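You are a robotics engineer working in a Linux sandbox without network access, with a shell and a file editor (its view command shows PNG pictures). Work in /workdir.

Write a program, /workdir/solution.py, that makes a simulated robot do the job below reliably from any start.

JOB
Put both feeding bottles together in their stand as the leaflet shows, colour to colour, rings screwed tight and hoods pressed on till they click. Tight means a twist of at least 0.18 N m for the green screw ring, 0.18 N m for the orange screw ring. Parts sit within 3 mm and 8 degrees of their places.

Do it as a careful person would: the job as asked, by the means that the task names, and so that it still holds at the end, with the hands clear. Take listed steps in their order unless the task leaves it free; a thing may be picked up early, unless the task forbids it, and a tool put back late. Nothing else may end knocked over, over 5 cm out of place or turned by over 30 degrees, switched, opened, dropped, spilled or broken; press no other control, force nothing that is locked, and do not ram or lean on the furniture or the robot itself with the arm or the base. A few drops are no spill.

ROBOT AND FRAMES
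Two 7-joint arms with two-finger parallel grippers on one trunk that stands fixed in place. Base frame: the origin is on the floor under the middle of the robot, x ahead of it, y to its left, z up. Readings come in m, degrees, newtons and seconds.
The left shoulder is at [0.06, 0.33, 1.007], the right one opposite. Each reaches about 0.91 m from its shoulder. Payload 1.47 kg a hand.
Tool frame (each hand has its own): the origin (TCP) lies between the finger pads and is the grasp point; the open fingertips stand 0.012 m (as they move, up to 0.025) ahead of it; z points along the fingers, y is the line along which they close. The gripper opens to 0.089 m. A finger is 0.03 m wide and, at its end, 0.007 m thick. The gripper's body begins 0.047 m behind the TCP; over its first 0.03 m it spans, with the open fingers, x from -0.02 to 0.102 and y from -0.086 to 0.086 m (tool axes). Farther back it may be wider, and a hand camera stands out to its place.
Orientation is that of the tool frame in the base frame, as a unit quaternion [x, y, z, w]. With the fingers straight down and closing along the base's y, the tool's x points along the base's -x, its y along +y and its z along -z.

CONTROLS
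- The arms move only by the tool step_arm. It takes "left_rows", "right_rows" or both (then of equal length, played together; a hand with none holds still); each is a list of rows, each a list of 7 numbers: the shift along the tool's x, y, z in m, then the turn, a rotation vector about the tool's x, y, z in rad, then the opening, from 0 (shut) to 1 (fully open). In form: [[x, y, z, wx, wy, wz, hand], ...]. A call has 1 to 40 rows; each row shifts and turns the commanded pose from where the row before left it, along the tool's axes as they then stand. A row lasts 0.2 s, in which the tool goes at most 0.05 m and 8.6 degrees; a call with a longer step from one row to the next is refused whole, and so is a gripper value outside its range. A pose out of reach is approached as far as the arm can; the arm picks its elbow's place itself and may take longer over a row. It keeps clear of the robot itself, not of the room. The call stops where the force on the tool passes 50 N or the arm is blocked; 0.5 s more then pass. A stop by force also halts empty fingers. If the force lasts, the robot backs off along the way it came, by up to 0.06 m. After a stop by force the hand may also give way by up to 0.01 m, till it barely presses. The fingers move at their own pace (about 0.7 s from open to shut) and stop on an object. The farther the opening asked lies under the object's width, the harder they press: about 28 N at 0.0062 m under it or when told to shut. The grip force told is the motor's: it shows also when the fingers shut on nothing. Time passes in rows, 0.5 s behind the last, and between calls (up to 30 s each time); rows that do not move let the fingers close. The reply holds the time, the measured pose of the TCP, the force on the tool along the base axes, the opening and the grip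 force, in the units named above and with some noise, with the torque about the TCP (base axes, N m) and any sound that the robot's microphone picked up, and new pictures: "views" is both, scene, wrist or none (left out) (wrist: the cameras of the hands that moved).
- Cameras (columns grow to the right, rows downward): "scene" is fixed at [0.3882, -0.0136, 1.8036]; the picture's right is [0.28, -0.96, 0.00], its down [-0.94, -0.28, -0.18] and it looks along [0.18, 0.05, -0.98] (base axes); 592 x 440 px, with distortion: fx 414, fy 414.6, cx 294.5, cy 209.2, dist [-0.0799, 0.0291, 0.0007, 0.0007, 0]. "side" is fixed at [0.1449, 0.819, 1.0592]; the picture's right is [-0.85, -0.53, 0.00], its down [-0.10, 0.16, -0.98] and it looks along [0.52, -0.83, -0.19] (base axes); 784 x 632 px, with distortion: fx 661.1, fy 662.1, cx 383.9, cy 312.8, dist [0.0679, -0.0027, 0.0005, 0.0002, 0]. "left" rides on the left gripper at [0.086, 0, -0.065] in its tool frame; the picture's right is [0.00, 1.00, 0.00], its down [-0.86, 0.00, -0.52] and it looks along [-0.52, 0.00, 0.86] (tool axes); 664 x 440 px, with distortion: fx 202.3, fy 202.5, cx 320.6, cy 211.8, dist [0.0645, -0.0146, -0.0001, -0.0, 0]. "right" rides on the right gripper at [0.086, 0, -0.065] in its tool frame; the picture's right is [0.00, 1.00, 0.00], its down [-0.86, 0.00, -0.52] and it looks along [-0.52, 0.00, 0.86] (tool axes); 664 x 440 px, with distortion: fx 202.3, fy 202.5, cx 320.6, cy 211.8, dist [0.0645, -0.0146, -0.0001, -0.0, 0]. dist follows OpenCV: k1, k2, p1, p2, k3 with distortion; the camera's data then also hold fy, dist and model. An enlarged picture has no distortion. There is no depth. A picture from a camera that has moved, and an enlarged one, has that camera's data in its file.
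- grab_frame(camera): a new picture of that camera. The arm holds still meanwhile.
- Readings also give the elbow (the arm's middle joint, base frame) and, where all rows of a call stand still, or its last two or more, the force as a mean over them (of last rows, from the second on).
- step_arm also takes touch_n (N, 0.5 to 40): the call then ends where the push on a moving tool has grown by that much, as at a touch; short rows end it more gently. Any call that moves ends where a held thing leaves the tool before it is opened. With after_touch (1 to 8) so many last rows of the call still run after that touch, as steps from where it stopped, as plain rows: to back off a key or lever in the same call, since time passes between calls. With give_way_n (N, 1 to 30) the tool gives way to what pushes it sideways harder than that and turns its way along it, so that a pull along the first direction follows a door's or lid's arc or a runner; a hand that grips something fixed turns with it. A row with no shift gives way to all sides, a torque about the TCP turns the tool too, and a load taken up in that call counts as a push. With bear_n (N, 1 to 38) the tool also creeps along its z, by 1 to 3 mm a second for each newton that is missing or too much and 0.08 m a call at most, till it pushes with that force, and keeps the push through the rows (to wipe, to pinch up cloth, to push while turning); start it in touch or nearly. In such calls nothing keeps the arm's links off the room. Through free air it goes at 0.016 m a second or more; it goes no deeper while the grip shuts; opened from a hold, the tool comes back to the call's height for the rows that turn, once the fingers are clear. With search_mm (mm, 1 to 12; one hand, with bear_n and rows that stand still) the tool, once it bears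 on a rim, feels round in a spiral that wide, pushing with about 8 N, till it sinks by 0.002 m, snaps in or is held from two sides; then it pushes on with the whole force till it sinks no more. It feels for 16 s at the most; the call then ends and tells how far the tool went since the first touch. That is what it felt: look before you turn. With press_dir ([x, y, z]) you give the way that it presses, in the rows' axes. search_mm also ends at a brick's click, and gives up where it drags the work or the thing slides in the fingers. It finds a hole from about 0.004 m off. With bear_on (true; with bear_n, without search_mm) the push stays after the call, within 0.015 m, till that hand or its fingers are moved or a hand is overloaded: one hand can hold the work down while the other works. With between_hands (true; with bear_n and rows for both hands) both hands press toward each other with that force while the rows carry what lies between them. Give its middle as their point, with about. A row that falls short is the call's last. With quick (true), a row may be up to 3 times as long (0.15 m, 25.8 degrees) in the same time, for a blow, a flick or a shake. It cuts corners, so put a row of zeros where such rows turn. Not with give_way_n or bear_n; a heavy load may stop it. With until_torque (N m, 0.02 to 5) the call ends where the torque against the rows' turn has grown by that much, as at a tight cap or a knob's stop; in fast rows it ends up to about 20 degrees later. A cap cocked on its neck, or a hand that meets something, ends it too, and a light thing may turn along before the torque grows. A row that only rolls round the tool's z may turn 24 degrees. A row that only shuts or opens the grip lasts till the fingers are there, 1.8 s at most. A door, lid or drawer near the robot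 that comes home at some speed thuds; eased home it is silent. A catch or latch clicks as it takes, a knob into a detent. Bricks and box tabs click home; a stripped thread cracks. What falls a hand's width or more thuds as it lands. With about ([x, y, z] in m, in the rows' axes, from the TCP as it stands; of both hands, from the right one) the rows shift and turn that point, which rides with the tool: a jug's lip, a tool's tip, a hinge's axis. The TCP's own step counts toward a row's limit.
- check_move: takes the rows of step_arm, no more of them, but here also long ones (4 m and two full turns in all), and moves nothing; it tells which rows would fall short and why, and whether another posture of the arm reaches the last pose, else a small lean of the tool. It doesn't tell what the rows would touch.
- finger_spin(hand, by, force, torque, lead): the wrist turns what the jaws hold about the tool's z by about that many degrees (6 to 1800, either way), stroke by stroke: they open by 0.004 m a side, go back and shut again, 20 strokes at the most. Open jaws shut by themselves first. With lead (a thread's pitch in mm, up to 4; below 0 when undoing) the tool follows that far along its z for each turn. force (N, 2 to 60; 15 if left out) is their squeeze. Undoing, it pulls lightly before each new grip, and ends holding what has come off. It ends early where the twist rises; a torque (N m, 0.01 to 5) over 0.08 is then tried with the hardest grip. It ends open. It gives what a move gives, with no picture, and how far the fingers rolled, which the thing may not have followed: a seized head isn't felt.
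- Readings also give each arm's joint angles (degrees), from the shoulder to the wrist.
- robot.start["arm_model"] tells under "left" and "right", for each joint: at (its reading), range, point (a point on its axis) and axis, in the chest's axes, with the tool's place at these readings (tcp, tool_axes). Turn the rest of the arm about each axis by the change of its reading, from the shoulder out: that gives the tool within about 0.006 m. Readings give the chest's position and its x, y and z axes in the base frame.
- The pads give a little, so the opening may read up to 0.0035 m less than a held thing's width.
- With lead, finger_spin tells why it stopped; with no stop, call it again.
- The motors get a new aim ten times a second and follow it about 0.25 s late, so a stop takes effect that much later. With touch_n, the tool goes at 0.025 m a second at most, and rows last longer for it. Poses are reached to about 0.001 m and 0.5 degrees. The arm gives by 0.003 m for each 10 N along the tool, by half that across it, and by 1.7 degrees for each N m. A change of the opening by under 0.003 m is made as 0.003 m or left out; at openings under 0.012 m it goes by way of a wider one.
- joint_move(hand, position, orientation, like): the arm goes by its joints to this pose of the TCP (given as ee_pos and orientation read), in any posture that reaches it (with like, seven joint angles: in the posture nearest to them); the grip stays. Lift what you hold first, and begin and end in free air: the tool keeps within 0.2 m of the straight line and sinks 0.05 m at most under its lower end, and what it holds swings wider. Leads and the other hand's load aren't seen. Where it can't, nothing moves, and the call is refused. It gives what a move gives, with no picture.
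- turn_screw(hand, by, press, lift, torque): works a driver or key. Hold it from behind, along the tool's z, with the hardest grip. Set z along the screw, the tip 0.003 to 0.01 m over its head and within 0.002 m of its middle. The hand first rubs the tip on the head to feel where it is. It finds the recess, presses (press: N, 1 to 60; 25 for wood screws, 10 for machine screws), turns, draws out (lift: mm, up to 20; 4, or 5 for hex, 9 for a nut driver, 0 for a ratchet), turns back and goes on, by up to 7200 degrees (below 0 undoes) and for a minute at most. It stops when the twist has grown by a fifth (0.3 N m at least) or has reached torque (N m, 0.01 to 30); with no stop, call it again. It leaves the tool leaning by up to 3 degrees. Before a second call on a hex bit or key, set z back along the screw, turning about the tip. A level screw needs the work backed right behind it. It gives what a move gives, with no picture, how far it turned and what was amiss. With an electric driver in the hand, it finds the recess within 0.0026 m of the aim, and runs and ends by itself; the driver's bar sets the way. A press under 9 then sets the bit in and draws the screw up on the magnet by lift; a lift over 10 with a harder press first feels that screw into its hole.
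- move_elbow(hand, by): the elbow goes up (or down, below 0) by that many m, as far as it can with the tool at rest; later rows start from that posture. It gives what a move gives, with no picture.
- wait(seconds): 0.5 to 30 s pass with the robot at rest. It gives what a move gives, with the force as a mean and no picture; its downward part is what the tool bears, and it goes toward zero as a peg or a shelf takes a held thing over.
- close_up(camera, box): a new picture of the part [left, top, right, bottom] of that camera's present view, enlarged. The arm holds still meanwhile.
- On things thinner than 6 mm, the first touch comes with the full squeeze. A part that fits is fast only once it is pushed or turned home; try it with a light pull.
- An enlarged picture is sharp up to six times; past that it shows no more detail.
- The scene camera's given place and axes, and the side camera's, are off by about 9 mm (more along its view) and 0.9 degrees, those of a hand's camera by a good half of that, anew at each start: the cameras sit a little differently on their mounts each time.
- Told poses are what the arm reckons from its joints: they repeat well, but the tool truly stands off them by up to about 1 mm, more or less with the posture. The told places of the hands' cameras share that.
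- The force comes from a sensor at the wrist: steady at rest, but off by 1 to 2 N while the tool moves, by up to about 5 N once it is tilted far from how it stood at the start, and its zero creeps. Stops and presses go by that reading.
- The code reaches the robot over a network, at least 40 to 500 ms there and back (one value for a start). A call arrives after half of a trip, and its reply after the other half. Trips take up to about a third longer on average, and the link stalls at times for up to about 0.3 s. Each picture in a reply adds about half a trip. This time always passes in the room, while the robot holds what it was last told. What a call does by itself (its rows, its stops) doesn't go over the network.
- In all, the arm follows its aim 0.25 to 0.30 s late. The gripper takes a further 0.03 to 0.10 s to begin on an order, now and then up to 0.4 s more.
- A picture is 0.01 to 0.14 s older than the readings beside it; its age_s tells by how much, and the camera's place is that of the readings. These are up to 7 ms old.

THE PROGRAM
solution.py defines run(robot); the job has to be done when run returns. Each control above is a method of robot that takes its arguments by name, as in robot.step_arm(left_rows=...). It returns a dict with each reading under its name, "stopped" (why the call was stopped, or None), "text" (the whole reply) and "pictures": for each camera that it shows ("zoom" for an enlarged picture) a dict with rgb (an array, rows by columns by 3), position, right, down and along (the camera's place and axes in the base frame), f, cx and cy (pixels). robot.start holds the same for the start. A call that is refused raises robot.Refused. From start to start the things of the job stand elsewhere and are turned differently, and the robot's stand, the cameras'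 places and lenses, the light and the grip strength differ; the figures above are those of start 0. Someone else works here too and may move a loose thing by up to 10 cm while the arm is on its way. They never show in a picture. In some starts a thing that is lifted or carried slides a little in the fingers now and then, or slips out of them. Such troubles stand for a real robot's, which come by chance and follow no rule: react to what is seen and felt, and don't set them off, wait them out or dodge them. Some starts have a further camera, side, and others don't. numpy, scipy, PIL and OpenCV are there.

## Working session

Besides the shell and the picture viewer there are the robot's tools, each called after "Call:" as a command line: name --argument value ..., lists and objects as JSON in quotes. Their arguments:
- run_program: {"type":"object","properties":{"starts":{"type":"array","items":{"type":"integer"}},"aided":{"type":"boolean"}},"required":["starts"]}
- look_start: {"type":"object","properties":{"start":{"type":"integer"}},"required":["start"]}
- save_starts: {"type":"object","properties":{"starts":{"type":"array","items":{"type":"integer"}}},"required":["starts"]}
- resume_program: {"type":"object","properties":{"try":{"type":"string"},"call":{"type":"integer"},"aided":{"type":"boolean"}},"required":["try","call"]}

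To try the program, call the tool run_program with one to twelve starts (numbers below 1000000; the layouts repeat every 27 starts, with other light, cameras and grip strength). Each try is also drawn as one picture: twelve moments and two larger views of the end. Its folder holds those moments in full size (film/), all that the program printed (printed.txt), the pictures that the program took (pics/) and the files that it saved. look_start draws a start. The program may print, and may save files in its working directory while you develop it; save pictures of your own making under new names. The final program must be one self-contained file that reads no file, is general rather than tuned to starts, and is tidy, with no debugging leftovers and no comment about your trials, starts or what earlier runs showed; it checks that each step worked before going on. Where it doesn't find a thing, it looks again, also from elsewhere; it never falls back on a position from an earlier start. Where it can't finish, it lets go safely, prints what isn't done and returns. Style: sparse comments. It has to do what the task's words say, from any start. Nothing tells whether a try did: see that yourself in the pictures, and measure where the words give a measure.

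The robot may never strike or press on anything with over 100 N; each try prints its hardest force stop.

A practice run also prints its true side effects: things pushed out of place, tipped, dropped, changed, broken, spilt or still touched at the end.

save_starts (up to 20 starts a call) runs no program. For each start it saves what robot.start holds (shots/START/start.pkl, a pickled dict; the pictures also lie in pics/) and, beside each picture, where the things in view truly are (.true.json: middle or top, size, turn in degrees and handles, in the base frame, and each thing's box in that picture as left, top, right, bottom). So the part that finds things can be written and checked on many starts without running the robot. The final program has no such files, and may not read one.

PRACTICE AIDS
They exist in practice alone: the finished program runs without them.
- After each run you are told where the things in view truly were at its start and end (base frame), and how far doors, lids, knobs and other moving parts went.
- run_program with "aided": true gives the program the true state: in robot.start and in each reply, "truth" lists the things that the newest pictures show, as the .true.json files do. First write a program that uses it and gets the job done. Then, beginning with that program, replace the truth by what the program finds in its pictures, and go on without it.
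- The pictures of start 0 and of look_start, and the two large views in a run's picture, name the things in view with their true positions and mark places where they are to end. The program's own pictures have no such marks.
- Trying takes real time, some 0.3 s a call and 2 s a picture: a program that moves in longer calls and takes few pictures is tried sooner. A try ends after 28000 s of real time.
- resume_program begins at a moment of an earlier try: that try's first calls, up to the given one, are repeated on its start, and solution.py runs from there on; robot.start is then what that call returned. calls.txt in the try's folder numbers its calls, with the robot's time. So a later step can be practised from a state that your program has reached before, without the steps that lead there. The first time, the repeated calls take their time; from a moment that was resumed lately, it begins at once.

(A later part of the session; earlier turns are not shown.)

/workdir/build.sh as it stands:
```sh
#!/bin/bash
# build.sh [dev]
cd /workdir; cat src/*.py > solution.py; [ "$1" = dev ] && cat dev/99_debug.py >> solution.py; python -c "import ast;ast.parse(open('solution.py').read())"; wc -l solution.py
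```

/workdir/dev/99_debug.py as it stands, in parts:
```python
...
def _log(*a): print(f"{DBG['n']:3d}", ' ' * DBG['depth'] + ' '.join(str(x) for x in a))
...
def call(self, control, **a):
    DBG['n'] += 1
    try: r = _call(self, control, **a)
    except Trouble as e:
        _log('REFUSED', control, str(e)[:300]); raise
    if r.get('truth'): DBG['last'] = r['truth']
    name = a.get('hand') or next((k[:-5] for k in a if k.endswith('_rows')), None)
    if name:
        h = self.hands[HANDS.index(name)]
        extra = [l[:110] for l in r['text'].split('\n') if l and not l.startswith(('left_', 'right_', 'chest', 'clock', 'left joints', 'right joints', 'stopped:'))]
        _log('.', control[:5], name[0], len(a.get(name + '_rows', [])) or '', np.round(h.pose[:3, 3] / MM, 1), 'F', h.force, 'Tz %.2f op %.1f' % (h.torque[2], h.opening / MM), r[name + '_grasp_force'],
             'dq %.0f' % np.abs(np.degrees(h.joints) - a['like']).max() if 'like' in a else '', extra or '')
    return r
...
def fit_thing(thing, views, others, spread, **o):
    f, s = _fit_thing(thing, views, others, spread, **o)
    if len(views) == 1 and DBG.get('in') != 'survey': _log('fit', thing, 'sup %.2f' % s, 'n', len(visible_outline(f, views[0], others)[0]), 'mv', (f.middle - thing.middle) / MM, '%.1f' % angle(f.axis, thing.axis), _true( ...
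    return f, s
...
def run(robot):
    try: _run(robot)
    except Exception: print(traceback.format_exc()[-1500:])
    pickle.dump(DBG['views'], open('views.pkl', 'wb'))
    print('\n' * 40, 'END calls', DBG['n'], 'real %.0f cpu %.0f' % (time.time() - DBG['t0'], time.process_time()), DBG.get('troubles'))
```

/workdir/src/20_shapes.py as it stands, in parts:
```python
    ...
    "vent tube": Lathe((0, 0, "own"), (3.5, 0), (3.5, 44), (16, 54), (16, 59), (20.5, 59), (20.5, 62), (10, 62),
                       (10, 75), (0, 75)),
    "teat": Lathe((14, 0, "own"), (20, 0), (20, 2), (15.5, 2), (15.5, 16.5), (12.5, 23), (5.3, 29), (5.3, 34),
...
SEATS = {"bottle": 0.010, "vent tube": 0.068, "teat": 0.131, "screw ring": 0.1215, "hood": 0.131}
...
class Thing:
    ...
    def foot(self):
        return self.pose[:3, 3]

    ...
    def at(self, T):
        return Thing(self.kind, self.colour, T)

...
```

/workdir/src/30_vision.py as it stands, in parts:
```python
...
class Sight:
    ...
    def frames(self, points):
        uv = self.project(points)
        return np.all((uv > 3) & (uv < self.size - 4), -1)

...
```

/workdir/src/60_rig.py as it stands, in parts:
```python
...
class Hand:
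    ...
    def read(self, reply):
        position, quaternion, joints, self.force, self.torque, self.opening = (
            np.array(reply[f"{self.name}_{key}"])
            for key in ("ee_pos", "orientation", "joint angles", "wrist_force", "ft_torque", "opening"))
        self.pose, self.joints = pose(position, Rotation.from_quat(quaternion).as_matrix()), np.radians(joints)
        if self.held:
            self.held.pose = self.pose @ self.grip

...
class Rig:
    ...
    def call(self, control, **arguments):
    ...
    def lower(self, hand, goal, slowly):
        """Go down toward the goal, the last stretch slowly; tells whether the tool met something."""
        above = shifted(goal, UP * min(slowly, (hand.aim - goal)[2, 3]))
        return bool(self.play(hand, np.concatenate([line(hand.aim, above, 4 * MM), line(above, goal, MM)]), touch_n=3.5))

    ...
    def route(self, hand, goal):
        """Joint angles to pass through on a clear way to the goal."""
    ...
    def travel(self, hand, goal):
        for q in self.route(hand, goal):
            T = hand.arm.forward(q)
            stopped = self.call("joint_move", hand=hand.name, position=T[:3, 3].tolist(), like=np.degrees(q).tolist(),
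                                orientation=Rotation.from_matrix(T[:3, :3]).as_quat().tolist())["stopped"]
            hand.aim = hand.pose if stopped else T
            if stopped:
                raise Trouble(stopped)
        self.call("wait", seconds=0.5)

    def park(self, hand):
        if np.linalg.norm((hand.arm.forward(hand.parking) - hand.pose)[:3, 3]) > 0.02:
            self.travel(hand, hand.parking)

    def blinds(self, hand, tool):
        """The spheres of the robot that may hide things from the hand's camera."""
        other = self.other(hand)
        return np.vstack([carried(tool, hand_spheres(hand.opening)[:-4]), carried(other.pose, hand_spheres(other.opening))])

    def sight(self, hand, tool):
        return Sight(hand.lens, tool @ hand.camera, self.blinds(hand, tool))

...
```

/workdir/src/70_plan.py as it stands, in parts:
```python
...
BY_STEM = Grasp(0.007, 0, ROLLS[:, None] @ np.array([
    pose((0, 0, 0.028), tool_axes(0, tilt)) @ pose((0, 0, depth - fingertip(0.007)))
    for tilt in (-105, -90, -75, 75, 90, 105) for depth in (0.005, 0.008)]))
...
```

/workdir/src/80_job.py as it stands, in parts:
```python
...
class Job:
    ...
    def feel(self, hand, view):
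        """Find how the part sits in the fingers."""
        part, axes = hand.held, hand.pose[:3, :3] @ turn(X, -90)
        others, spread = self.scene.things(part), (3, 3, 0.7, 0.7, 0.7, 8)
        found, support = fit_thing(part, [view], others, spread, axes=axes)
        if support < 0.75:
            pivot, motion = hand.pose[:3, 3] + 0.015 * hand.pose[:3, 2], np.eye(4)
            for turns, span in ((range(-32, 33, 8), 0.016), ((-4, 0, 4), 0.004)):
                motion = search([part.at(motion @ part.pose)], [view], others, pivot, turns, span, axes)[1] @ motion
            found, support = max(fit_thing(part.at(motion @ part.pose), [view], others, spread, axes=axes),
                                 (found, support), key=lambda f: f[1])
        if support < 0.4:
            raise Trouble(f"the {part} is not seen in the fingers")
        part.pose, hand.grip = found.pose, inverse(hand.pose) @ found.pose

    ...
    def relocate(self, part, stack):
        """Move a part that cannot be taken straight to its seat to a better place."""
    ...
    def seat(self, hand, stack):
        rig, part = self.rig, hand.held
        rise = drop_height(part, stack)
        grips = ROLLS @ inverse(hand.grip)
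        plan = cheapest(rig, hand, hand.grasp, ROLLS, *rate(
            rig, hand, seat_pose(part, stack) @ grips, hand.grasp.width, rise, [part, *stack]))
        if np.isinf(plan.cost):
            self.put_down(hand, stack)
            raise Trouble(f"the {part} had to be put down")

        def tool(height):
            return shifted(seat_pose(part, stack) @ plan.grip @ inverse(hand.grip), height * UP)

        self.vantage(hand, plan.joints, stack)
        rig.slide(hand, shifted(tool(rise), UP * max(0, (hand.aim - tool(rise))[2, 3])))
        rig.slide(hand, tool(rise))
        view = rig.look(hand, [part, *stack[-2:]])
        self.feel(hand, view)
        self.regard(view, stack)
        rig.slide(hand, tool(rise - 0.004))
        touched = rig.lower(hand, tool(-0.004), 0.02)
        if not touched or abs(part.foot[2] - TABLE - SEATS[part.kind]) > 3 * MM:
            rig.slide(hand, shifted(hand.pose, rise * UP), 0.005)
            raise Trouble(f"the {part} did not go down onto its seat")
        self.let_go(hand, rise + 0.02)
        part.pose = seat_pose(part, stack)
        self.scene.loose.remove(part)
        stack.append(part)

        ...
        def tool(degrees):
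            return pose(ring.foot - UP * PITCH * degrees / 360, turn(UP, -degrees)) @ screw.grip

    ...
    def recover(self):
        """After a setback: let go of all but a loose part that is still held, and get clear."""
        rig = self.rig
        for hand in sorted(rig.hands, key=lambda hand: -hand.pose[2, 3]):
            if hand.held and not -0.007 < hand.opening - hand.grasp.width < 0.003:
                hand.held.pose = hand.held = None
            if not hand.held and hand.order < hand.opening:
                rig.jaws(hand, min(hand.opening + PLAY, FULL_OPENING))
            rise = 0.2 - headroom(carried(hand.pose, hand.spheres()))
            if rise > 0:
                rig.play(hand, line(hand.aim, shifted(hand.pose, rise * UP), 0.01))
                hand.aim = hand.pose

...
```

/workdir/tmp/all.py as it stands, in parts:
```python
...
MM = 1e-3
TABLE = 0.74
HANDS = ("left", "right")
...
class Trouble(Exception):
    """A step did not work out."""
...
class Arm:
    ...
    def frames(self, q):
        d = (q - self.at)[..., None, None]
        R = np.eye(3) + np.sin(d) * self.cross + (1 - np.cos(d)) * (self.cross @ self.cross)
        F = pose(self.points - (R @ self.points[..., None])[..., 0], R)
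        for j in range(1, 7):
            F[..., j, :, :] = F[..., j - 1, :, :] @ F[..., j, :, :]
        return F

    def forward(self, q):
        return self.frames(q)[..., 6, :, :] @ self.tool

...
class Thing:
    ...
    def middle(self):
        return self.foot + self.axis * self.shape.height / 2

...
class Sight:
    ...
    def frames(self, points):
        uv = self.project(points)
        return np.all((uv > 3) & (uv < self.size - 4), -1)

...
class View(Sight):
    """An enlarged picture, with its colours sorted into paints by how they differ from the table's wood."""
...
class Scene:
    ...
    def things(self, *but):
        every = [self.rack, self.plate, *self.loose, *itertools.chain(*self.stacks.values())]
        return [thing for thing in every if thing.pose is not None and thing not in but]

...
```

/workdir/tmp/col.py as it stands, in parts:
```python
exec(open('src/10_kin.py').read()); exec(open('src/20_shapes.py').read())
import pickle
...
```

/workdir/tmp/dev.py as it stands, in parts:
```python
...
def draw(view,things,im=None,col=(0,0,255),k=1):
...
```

```bash
cd /workdir
sed -n 1,215p runs/020_start9/printed.txt | cut -c1-170 | grep -v "^ *[0-9]* *miss" | sed -n 20,175p
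```

```text
 39  . joint r  [ 598.4 -365.  1100.4] F [-0.2  0.1  0.2] Tz -0.01 op 88.4 0.0 dq 0 
 40  . joint r  [ 470.  -350.1 1050.4] F [0.2 0.2 0. ] Tz -0.03 op 88.4 0.0 dq 0 
 43  . joint r  [ 469.5 -350.2 1089.6] F [ 0.2 -0.1  0.1] Tz -0.01 op 88.4 0.0 dq 0 
 44  . joint r  [ 469.7  -89.3 1050.1] F [ 0.  -0.1  0.3] Tz -0.02 op 88.4 0.1 dq 1 
 46  white rack [650. 280. 774.] 
 46  white plate [600.   6. 744.] err [  0.3  -0.5 -13. ] tilt 0.0/0
 46  green bottle [ 640. -169.  799.] err [ 0.4 -1.  -0. ] tilt 0.0/0
 46  orange bottle [ 696. -266.  799.] err [ 0.4 -0.3  0. ] tilt 0.0/0
 46  blue vent tube [431. 165. 753.] err [-0.3 -0.4 -0.7] tilt 73.9/74
 46  blue vent tube [716. 346. 755.] err [-1.1 -1.5  1.8] tilt 76.7/74
 46  tan teat [694. 112. 761.] err [-0.4 -0.7  0. ] tilt 0.0/0
 46  tan teat [427.  -7. 761.] err [-0.2 -0.6  0. ] tilt 0.0/0
 46  green screw ring [526. 196. 750.] err [-0.6 -0.7  0.5] tilt 0.0/0
 46  orange screw ring [436. -96. 750.] err [-0.2 -1.   0.5] tilt 0.0/0
 46  green hood [ 472. -241.  765.] err [-0.4 -1.2  0. ] tilt 0.0/0
 46  orange hood [468. 299. 765.] err [-0.5 -0.6  0. ] tilt 0.0/0
 46  green socket [597.  52. 757.] err [-0.1  0.4  0. ] tilt 0.0/0
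 46  orange socket [604. -39. 757.] err [ 0.7 -1.5  0. ] tilt 0.0/0
 46 > add bottle green
 46  > pick right tilt 0 cost 0 w54 q[16, 27, 0, 84, 0, 69, 0] green bottle
 47   . step_ r 2 [ 469.6  -89.9 1049.9] F [-0.4  0.3  0.3] Tz -0.03 op 64.4 0.0  
 48   . joint r  [ 640.4 -169.4  947.9] F [-0.2 -0.2  0.3] Tz 0.00 op 64.4 0.0 dq 1 
 50   fit green bottle sup 0.78 n 247 mv [-0.2  0.2  0. ] 0.0 err [ 0.2 -0.8  0. ] tilt 0.0/0
 51   . step_ r 12 [ 640.7 -169.1  890.3] F [0.6 0.  0.4] Tz 0.00 op 64.4 0.0  
 52   fit green bottle sup 0.86 n 254 mv [ 0.2 -0.1  0. ] 0.0 err [ 0.4 -1.   0. ] tilt 0.0/0
 53   . step_ r 1 [ 640.6 -169.1  890.3] F [ 0.4 -0.1  0.4] Tz 0.00 op 64.4 0.1  
 54   . step_ r 25 [ 639.5 -168.7  818. ] F [0.3 0.  0.4] Tz 0.00 op 64.4 0.1  
 55   . step_ r 2 [ 640.2 -169.9  818. ] F [0.2 0.  0.1] Tz 0.00 op 54.0 21.8  
 56   . step_ r 6 [ 639.9 -169.1  848.2] F [-0.2 -0.4 -0.5] Tz 0.00 op 54.0 22.6  
 57   . step_ r 3 [ 640.3 -168.8  888. ] F [ 0.   0.  -0.5] Tz 0.00 op 54.0 21.7  
 58   fit green bottle sup 0.85 n 205 mv [-0.2 -0.3  0.6] 0.8 err [ 0.1 -0.1  0.4] tilt 1.2/1
 58  > seat right 
 59   . joint r  [563.8  28.2 903.8] F [0.5 0.1 0.1] Tz 0.00 op 54.0 22.2 dq 1 
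 60   . joint r  [596.6  52.7 864. ] F [ 0.1  0.1 -0.2] Tz -0.01 op 54.0 21.8 dq 1 
 62   fit green bottle sup 0.85 n 204 mv [0.1 0.  0.1] 0.0 err [0.3 0.1 0.2] tilt 0.1/1
 62   fit green socket sup 0.94 n 106 mv [-0.3  0.1  0. ] 0.0 err [-0.4  0.5  0. ] tilt 0.0/0
 63   . step_ r 1 [596.3  52.3 863.6] F [ 0.1  0.1 -0.3] Tz 0.00 op 54.0 22.1  
 64   . step_ r 1 [596.3  52.3 863.6] F [-0.3  0.  -0.4] Tz 0.00 op 54.0 21.8  
 65   fit green bottle sup 0.84 n 204 mv [0. 0. 0.] 0.0 err [0.3 0.1 0.2] tilt 0.1/1
 65   fit green socket sup 0.94 n 106 mv [ 0.1 -0.   0. ] 0.0 err [-0.3  0.5  0. ] tilt 0.0/0
 66   . step_ r 1 [596.1  52.2 859.5] F [ 0.   0.2 -0.1] Tz 0.00 op 54.0 21.9  
 67   . step_ r 26 [596.1  52.1 828.1] F [ 0.  -0.1  0.5] Tz 0.00 op 54.0 21.7  ['stopped in row 24 (right hand): the force on the tool changed by as much as was asked; t
 68   . step_ r 2 [596.1  52.1 828.1] F [-0.1  0.  -0.2] Tz 0.01 op 66.0 0.1  
 69   . step_ r 4 [595.6  52.1 883.8] F [ 0.   0.1 -0.5] Tz 0.00 op 66.0 0.0  
 69 > add bottle orange
 69  > pick right tilt 0 cost 0 w54 q[6, 36, 0, 70, 0, 74, 6] orange bottle
 70   . step_ r 2 [595.8  52.1 884. ] F [-0.1  0.6 -0.1] Tz 0.00 op 62.8 0.0  
 71   . joint r  [595.7  52.4 925. ] F [-0.3 -0.1 -0.1] Tz -0.01 op 63.2 0.1 dq 0 
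 72   . joint r  [ 696.8 -265.   947.5] F [ 0.2  0.2 -0.4] Tz 0.00 op 62.8 0.0 dq 1 
 74   fit orange bottle sup 0.78 n 249 mv [-0.2  0.1  0. ] 0.0 err [ 0.2 -0.2  0. ] tilt 0.0/0
 75   . step_ r 12 [ 696.1 -266.1  891.4] F [ 0.1  0.  -0.2] Tz 0.00 op 63.2 0.2  
 76   fit orange bottle sup 0.86 n 252 mv [-0.2  0.1  0. ] 0.0 err [ 0.  -0.1  0. ] tilt 0.0/0
 77   . step_ r 1 [ 696.  -266.   891.1] F [-0.1  0.1 -0.1] Tz 0.00 op 62.8 0.1  
 78   . step_ r 25 [ 696.3 -265.8  818.3] F [0.1 0.5 0.1] Tz 0.00 op 62.8 0.0  
 79   . step_ r 2 [ 696.3 -265.9  818.3] F [0.  0.  0.4] Tz 0.00 op 53.6 16.4  
 80   . step_ r 6 [ 696.  -265.8  848. ] F [-0.1 -0.2 -0.2] Tz -0.01 op 53.6 16.5  
 81   . step_ r 3 [ 695.7 -266.   887.7] F [ 0.   0.1 -0.6] Tz 0.00 op 53.6 17.3  
 82   fit orange bottle sup 0.87 n 202 mv [-0.3 -0.   0.4] 0.7 err [ 0.6 -0.3 -0.2] tilt 0.8/0
 82  > seat right 
 83   . joint r  [604.3 -39.4 904.2] F [ 0.1 -0.7 -0.3] Tz -0.02 op 53.6 16.8 dq 1 
 84   . joint r  [604.1 -38.7 863.4] F [-0.5  0.3 -0.4] Tz 0.00 op 53.6 16.3 dq 1 
 86   fit orange bottle sup 0.88 n 202 mv [-0. -0. -0.] 0.0 err [ 0.6 -0.5 -0.1] tilt 0.1/1
 86   fit orange socket sup 0.86 n 106 mv [-0.  -0.1  0. ] 0.0 err [ 0.6 -1.6  0. ] tilt 0.0/0
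 87   . step_ r 1 [604.4 -38.8 864.2] F [-0.5  0.2 -0.5] Tz 0.00 op 53.6 16.8  
 88   . step_ r 1 [604.4 -38.8 864.2] F [-0.4  0.  -0.3] Tz 0.00 op 53.6 16.8  
 89   fit orange bottle sup 0.88 n 203 mv [-0.  0. -0.] 0.0 err [ 0.6 -0.5 -0.1] tilt 0.1/1
 89   fit orange socket sup 0.87 n 106 mv [-0.  0.  0.] 0.0 err [ 0.6 -1.6  0. ] tilt 0.0/0
 90   . step_ r 1 [604.1 -39.7 860.2] F [-0.1  0.   0. ] Tz 0.00 op 53.6 17.2  
 91   . step_ r 26 [604.5 -38.9 828.4] F [-0.2 -0.2  0.8] Tz 0.00 op 53.6 16.6  ['stopped in row 25 (right hand): the force on the tool changed by as much as was asked; t
 92   . step_ r 2 [604.5 -38.9 828.3] F [-0.3 -0.2  0.2] Tz 0.00 op 65.7 0.1  
 93   . step_ r 4 [603.9 -39.4 884. ] F [ 0.  -0.2 -0.1] Tz 0.00 op 65.7 0.0  
 93 > add vent tube green
 93  > pick left tilt 60 cost 14 w20 q[35, -17, 1, 146, -17, 46, -102] blue vent tube
 94   . joint r  [568.7 -59.3 983.4] F [ 0.2 -0.2  0.2] Tz 0.00 op 65.7 0.0 dq 0 
 95   . joint r  [ 359.9 -450.9 1079.4] F [-0.4 -0.6  0.3] Tz -0.01 op 65.7 0.0 dq 1 
 97   . step_ l 2 [ 360.   449.6 1080.1] F [0.  0.2 0.2] Tz 0.01 op 29.6 0.1  
 98   . joint l  [390.9 140.6 908.4] F [ 0.4  0.1 -0.1] Tz 0.01 op 29.6 0.0 dq 1 
100   fit blue vent tube sup 0.73 n 112 mv [0.2 0.  1. ] 1.2 err [-0.1 -0.4  0.3] tilt 74.0/74
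100   fit blue vent tube sup 0.71 n 112 mv [-1.1 -0.9  0.9] 0.7 err [-0.1 -0.4  0.2] tilt 73.9/74
101   . step_ l 18 [390.3 141.  819.6] F [ 0.2 -0.3  0. ] Tz 0.02 op 29.6 0.0  
102   fit blue vent tube sup 0.81 n 75 mv [ 0.2  0.3 -0.6] 0.8 err [ 0.1 -0.1 -0.3] tilt 73.2/74
103   . step_ l 1 [390.1 142.6 819.4] F [ 0.6 -0.1 -0.1] Tz 0.02 op 29.6 0.1  
104   . step_ l 14 [390.3 142.2 779.1] F [ 0.5 -0.1 -0.1] Tz 0.02 op 29.6 0.0  
105   . step_ l 2 [390.3 142.2 779.2] F [ 0.2 -0.1  0. ] Tz 0.02 op 20.8 27.6  
106   . step_ l 7 [390.  141.8 809. ] F [-0.1  0.  -0.5] Tz 0.01 op 20.8 27.3  
107   . step_ l 3 [389.6 141.7 849. ] F [ 0.4  0.3 -0.3] Tz 0.00 op 20.8 28.0  
108   fit blue vent tube sup 0.92 n 36 mv [ 0.9  0.4 -0.5] 0.2 err [ 0.  -0.5  0. ] tilt 73.0/74
108  > seat left 
109   REFUSED joint_move joint_move was refused: it found no way there; nothing moved
109   !! TROUBLE joint_move was refused: it found no way there; nothing moved
109 > recover
110  . step_ r 2 [ 360.1 -450.5 1079.1] F [-0.5 -0.1  0.1] Tz 0.00 op 75.7 0.0  
111  . step_ l 14 [389.7 140.1 982.7] F [ 0.8 -0.2 -0.1] Tz 0.03 op 20.8 28.1  
111 > add vent tube green
111  > seat left 
112   . joint l  [ 388.9  139.3 1022.6] F [ 0.5  0.3 -0.4] Tz 0.01 op 20.8 28.0 dq 0 
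113   . joint l  [ 498.8   -1.5 1007.6] F [ 0.6  0.1 -0.4] Tz -0.04 op 20.8 28.3 dq 3 
114   REFUSED joint_move joint_move was refused: it found no way there; nothing moved
114   !! TROUBLE joint_move was refused: it found no way there; nothing moved
114 > recover
115  . step_ r 2 [ 360.1 -450.5 1079.1] F [-0.3 -0.3  0.5] Tz 0.00 op 85.5 0.0  
116  . step_ l 2 [ 498.7   -1.5 1021.7] F [ 0.5 -0.3 -0.4] Tz -0.01 op 20.8 27.9  
116 > add vent tube green
116  > seat left 
117   . joint l  [ 650.    79.7 1010.3] F [ 0.5 -0.5 -0.4] Tz -0.05 op 20.8 27.9 dq 0 
118   . joint l  [687.2  63.1 970.9] F [ 0.5 -0.6  0.3] Tz -0.04 op 20.8 27.8 dq 1 
120   fit blue vent tube sup 1.00 n 36 mv [ 0.1 -1.6 -0.9] 4.2 err [ 0.7 -2.7 -0.9] tilt 4.3/1
120   fit green bottle sup 0.90 n 138 mv [ 0.4 -0.2  0. ] 0.0 err [-0.  -0.8  0. ] tilt 0.0/0
121   . step_ l 3 [597.   61.2 972.3] F [ 0.6 -0.8  0. ] Tz -0.06 op 20.8 28.1  
122   . step_ l 1 [597.2  60.6 972. ] F [ 0.8 -0.6 -0.2] Tz -0.09 op 20.8 27.7  
123   fit blue vent tube sup 1.00 n 36 mv [-0.1  0.1  0.1] 0.2 err [ 0.1 -2.5 -0.8] tilt 0.2/5
123   fit green bottle sup 0.92 n 13 mv [0.3 0.2 0. ] 0.0 err [ 0.2 -0.6  0. ] tilt 0.0/0
124   . step_ l 1 [597.4  60.5 968.6] F [ 0.9 -0.7  0.6] Tz -0.12 op 20.8 27.6  
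125   . step_ l 35 [597.6  61.1 900.7] F [ 0.8 -0.4  0.6] Tz -0.10 op 20.8 27.3  ['stopped in row 34 (left hand): the force on the tool changed by as much as was asked; t
126   . step_ l 2 [597.6  61.1 900.7] F [ 1.  -0.5  0. ] Tz -0.10 op 32.8 0.1  
127   . step_ l 7 [597.3  61.  992.7] F [ 0.3 -0.4 -0.1] Tz -0.03 op 32.8 0.1  
127 > add vent tube orange
127  > pick left tilt 90 cost 20 w20 q[-1, 38, 0, 78, 3, 51, -9] blue vent tube
128   . step_ l 2 [597.2  61.  992.7] F [ 0.4 -0.6 -0.1] Tz -0.05 op 29.6 0.1  
129   . joint l  [753.5 342.5 906.5] F [ 0.5 -0.2 -0.3] Tz 0.01 op 29.6 0.1 dq 0 
131   fit blue vent tube sup 0.69 n 118 mv [ 0.1  0.2 -0.8] 3.4 err [-1.  -1.3  1. ] tilt 73.3/74
131   fit blue vent tube sup 0.71 n 118 mv [ 0.1 -0.3 -0.8] 3.4 err [-1.  -1.2  1. ] tilt 73.3/74
132   . step_ l 18 [752.5 340.8 820.4] F [ 0.5 -0.3  0. ] Tz 0.02 op 29.6 0.0  
133   fit blue vent tube sup 0.65 n 93 mv [1.3 1.2 1.1] 0.6 err [ 0.3 -0.1  2.1] tilt 73.4/74
133   fit blue vent tube sup 0.65 n 93 mv [1.1 0.2 1.1] 0.6 err [ 0.3 -0.1  2.1] tilt 73.4/74
134   . step_ l 1 [753.1 342.1 820.5] F [ 0.6  0.3 -0.2] Tz -0.01 op 29.6 0.0  
135   . step_ l 14 [753.  342.2 779.2] F [0.4 0.  0. ] Tz 0.00 op 29.6 0.1  
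136   . step_ l 2 [752.9 342.2 779.3] F [ 0.3 -0.1  0. ] Tz 0.02 op 20.4 27.0  
137   . step_ l 7 [753.1 342.4 810.1] F [ 0.7  0.1 -0.3] Tz 0.00 op 20.4 27.8  
138   . step_ l 3 [752.8 342.8 848.4] F [ 0.4 -0.1 -0.5] Tz 0.00 op 20.4 27.7  
139   fit blue vent tube sup 0.52 n 47 mv [-3.1  1.1 -4.6] 1.5 err [-3.3  0.8 -2.6] tilt 75.0/75
139   fit blue vent tube sup 0.48 n 47 mv [ 2.5  0.8 -0.8] 6.4 err [-3.2  1.  -5.3] tilt 71.1/75
139  > seat left 
140   . joint l  [752.5 342.9 947.3] F [ 0.2 -0.3  0. ] Tz 0.02 op 20.4 27.5 dq 0 
141   . joint l  [683.  162.6 921.9] F [ 0.1  1.  -0.8] Tz -0.01 op 20.4 27.7 dq 1 
142   . joint l  [ 591.9  -51.  1063.2] F [ 0.7  0.8 -0.6] Tz 0.01 op 20.4 27.3 dq 1 
143   . joint l  [592.  -51.9 962.9] F [ 0.7  0.6 -0.3] Tz 0.02 op 20.4 27.5 dq 2 
145   fit blue vent tube sup 0.71 n 49 mv [ 0.5  0.1 -1. ] 1.3 err [ 0.4  1.2 -1.3] tilt 1.2/2
145   fit blue vent tube sup 0.76 n 49 mv [-0.2 -0.3  0.6] 1.3 err [ 1.3  2.2 -3.7] tilt 1.2/2
145   fit orange bottle sup 0.61 n 135 mv [0.6 0.6 0. ] 0.0 err [0.4 0.1 0. ] tilt 0.0/0
146   . step_ l 1 [592.  -51.3 966.8] F [ 0.6  0.7 -0.5] Tz 0.01 op 20.4 27.4  
147   . step_ l 1 [591.2 -52.8 966.7] F [ 0.6  0.6 -0.6] Tz 0.00 op 20.4 27.7  
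148   fit blue vent tube sup 0.73 n 49 mv [-0.  -0.   0.1] 0.1 err [ 1.7  2.3 -4. ] tilt 0.3/1
148   fit blue vent tube sup 0.71 n 49 mv [-0.7 -0.7  0.2] 0.1 err [ 1.7  2.3 -4. ] tilt 0.3/1
148   fit orange bottle sup 0.68 n 148 mv [-0.1  0.1  0. ] 0.0 err [0.3 0.1 0. ] tilt 0.0/0
149   . step_ l 1 [592.1 -51.8 961.7] F [ 0.5  0.4 -1. ] Tz 0.02 op 20.4 27.7  
150   . step_ l 34 [592.2 -51.4 890.4] F [0.6 1.  0.9] Tz 0.03 op 20.4 27.9  
151   . step_ l 15 [592.6 -50.5 961.5] F [ 0.7  0.7 -0.7] Tz 0.01 op 20.4 27.8  
151   !! TROUBLE the blue vent tube did not go down onto its seat
151 > recover
152  . step_ l 7 [ 593.1  -50.  1027.7] F [ 0.5  1.  -1.2] Tz -0.02 op 20.4 27.1  
152 > add vent tube orange
152  > seat left 
153   . joint l  [586.2 -43.2 966.3] F [ 0.4  0.7 -0.7] Tz -0.07 op 20.4 28.1 dq 1 
155   fit blue vent tube sup 0.79 n 48 mv [-1.9 -0.9  3.9] 0.4 err [ 0.8 -0.2  0.1] tilt 0.4/0
155   fit orange bottle sup 0.67 n 144 mv [ 0.5 -0.5  0. ] 0.0 err [0.7 0.7 0. ] tilt 0.0/0
```

```bash
cd /workdir && cat >> tmp/dev.py <<'EOF'
def load_views(run):
    run=glob.glob(f'/workdir/runs/{run}*')[0]; out={}
    for e in pickle.load(open(run+'/views.pkl','rb')):
        e['make']=(lambda e=e: View(dict(e['pic'],rgb=cv2.imdecode(e['jpg'],1)),e['tool']@e['camera'],e['wood'],e['robot']))
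        e['T']=[Thing(*t[:3]) for t in e['things']]; e['held']=next((T for T,t in zip(e['T'],e['things']) if t[3]),None); out[e['n']]=e
    return out
def montage(ims,cols=3,w=640):
    ims=[cv2.resize(i,(w,int(w*440/664)),interpolation=cv2.INTER_AREA) for i in ims]
    while len(ims)%cols: ims.append(ims[0]*0)
    cv2.imwrite('/workdir/tmp/a.png',np.vstack([np.hstack(ims[i:i+cols]) for i in range(0,len(ims),cols)]))
EOF
cat > tmp/v.py <<'EOF'
# v.py RUN n1 n2 ... : pictures with the believed outlines (before the fit)
exec(open('/workdir/tmp/dev.py').read())
E=load_views(sys.argv[1]); ims=[]
for n in map(int,sys.argv[2:]):
    e=E[min(E,key=lambda k:abs(k-n))]; v=e['make'](); im=cv2.imdecode(e['jpg'],1)[...,::-1].copy()
    T=[t for t in e['T'] if v.frames(t.middle[None])[0] or np.linalg.norm(t.middle-e['tool'][:3,3])<.2]
    im=draw(v,T,im); cv2.putText(im,str(e['n']),(5,20),0,.7,(0,255,255),2); ims.append(im)
montage(ims,3 if len(ims)!=4 else 2)
EOF
python tmp/v.py 020 102 108 120 123 133 139 145 148 58
```

```text
(no output)
```

View /workdir/tmp/a.png

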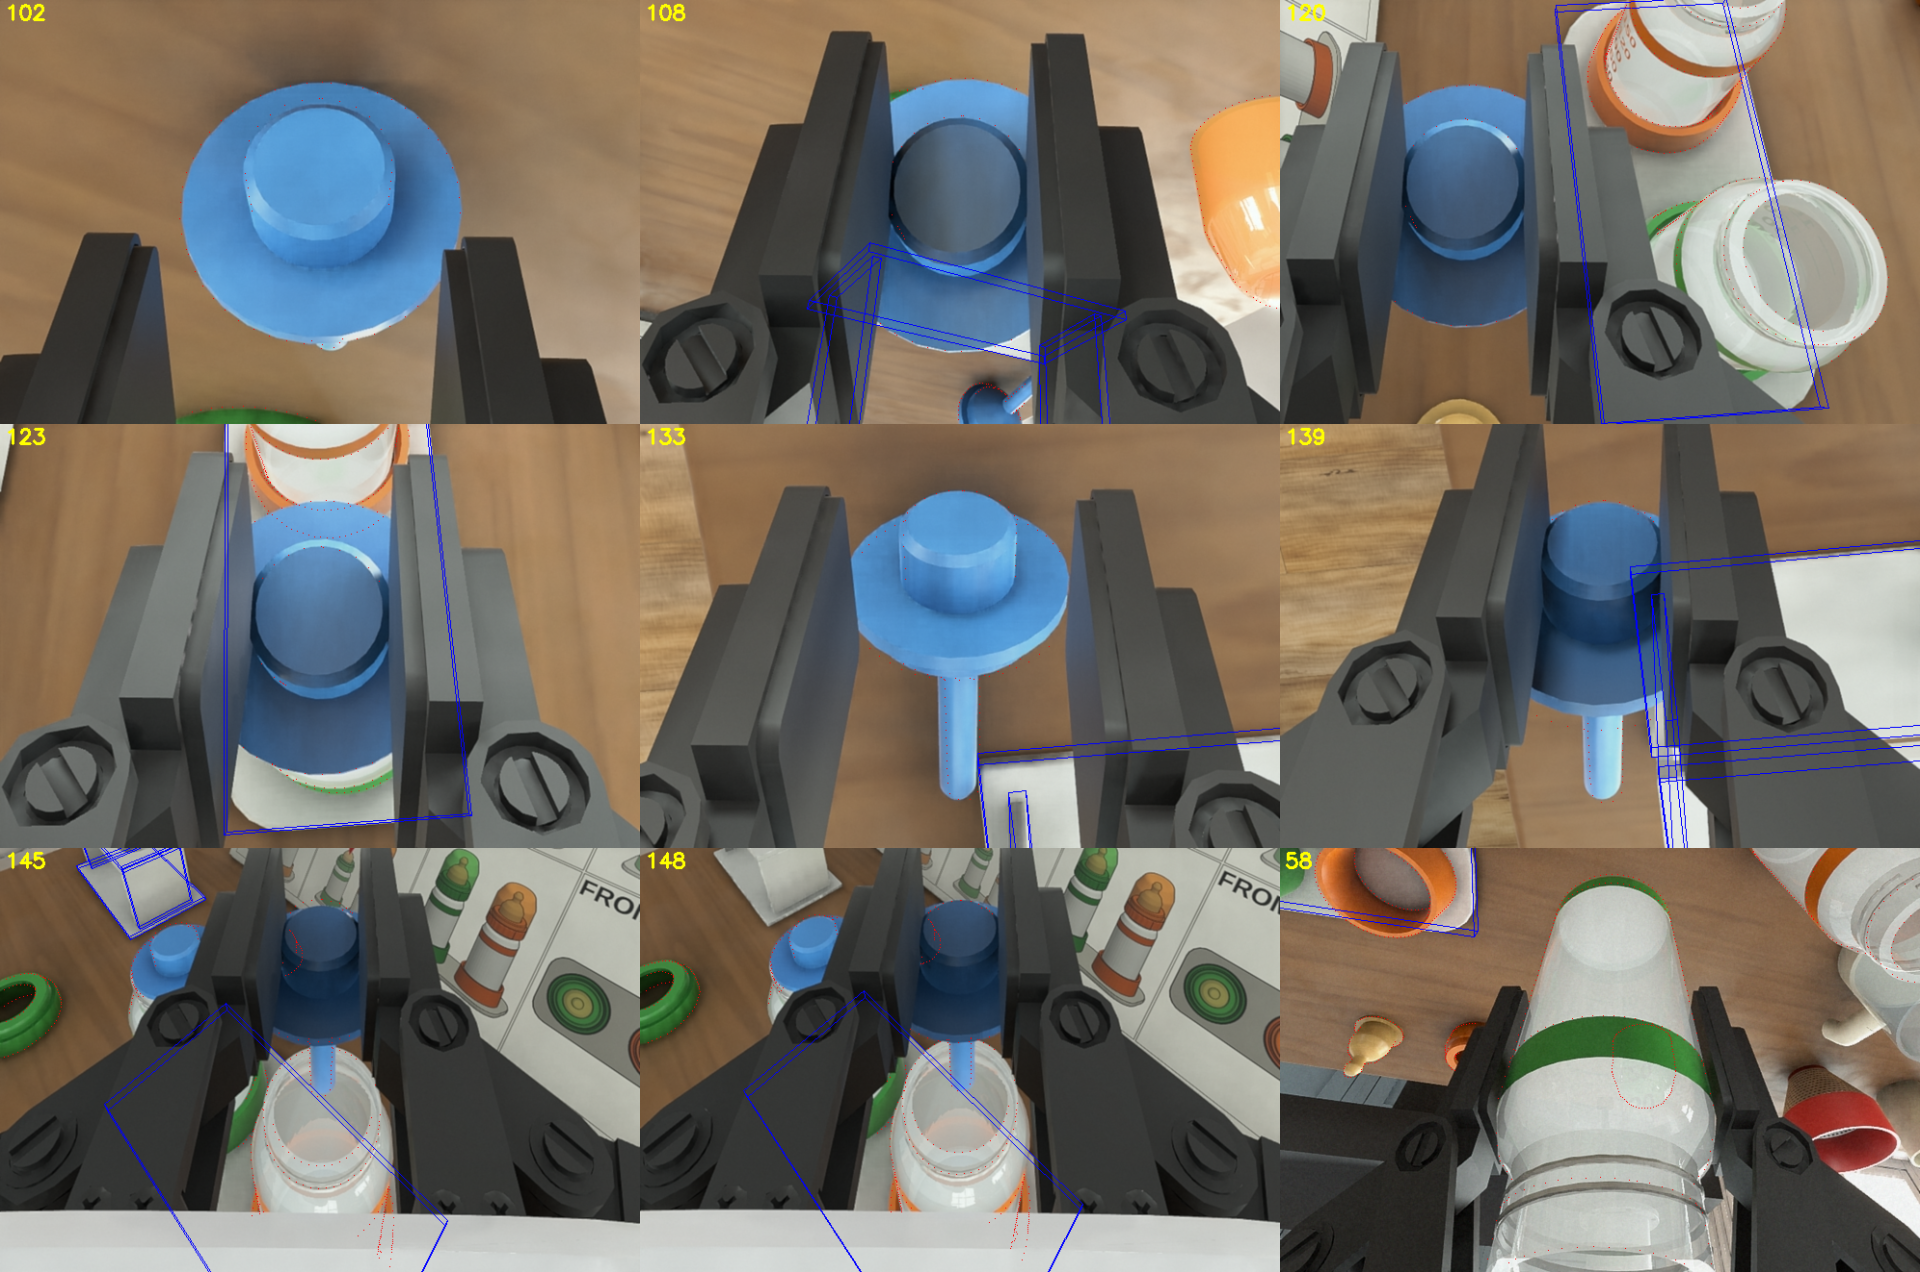

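```bash
cd /workdir && python - <<'EOF'
def sub(p,a,b,n=1):
    s=open(p).read(); assert a in s,(p,a); open(p,'w').write(s.replace(a,b))
sub('src/20_shapes.py',"(10, 75), (0, 75)),","(10, 73.5), (8.5, 75), (0, 75)),")
sub('src/30_vision.py',"        return np.all((uv > 3) & (uv < self.size - 4), -1)","        above_palm = uv[..., 1] < self.centre[1] + 0.82 * self.f\n        return np.all((uv > 3) & (uv < self.size - 4), -1) & above_palm")
sub('src/60_rig.py','''        for q in self.route(hand, goal):
            T = hand.arm.forward(q)
            stopped = self.call("joint_move", hand=hand.name, position=T[:3, 3].tolist(), like=np.degrees(q).tolist(),
                                orientation=Rotation.from_matrix(T[:3, :3]).as_quat().tolist())["stopped"]
            hand.aim = hand.pose if stopped else T
            if stopped:
                raise Trouble(stopped)
        self.call("wait", seconds=0.5)
''','''        for q in self.route(hand, goal):
            self.swing(hand, q)
        self.call("wait", seconds=0.5)

    def swing(self, hand, q, splits=2):
        """Go straight through joint space; where the robot will not, in two halves."""
        T = hand.arm.forward(q)
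        try:
            stopped = self.call("joint_move", hand=hand.name, position=T[:3, 3].tolist(), like=np.degrees(q).tolist(),
                                orientation=Rotation.from_matrix(T[:3, :3]).as_quat().tolist())["stopped"]
        except Trouble:
            if not splits:
                raise
            for goal in ((hand.joints + q) / 2, q):
                self.swing(hand, goal, splits - 1)
            return
        hand.aim = hand.pose if stopped else T
        if stopped:
            raise Trouble(stopped)
''')
sub('src/80_job.py','''        others, spread = self.scene.things(part), (3, 3, 0.7, 0.7, 0.7, 8)
        found, support = fit_thing(part, [view], others, spread, axes=axes)
        if support < 0.75:
''','''        others, spread = self.scene.things(part), (3, 3, 0.5, 0.3, 0.3, 8)
        found, support = fit_thing(part, [view], others, (0.5, 0.5, 0.3, 0.3, 0.3, 1), axes=axes, spans=(1, 0.6))
        if support < 0.75:
''')
sub('src/80_job.py','''            found, support = max(fit_thing(part.at(motion @ part.pose), [view], others, spread, axes=axes),
                                 (found, support), key=lambda f: f[1])
''','''            slid = max((fit_thing(trial, [view], others, spread, axes=axes) for trial in (part, part.at(motion @ part.pose))),
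                       key=lambda fitted: fitted[1])
            if slid[1] > support + 0.12:
                found, support = slid
''')
sub('src/80_job.py','''        touched = rig.lower(hand, tool(-0.004), 0.02)
        if not touched or abs(part.foot[2] - TABLE - SEATS[part.kind]) > 3 * MM:
''','''        if not rig.lower(hand, tool(-0.007), 0.022) or part.foot[2] - TABLE - SEATS[part.kind] > 3.5 * MM:
''')
sub('src/80_job.py',"if not hand.held and hand.order < hand.opening:","if not hand.held and hand.order < hand.opening - 2 * MM:")
sub('dev/99_debug.py',"        _log('REFUSED', control, str(e)[:300]); raise","""        _log('REFUSED', control, str(e)[:300])
        if 'like' in a:
            h = self.hands[HANDS.index(a['hand'])]; P = h.arm.forward(np.linspace(h.joints, np.radians(a['like']), 21))[:, :3, 3]
            _log('   from', np.degrees(h.joints).round(), 'to', np.round(a['like']), 'dev %.0f sink %.0f' % (np.linalg.norm(P - np.linspace(P[0], P[-1], 21), axis=1).max() / MM, (min(P[0, 2], P[-1, 2]) - P[:, 2].min()) / MM))
        raise""")
sub('dev/99_debug.py',"print('\\n' * 40, 'END calls'","print(' ' * 1500, '\\nEND calls'")
EOF
./build.sh dev
```

```text
1533 solution.py
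```

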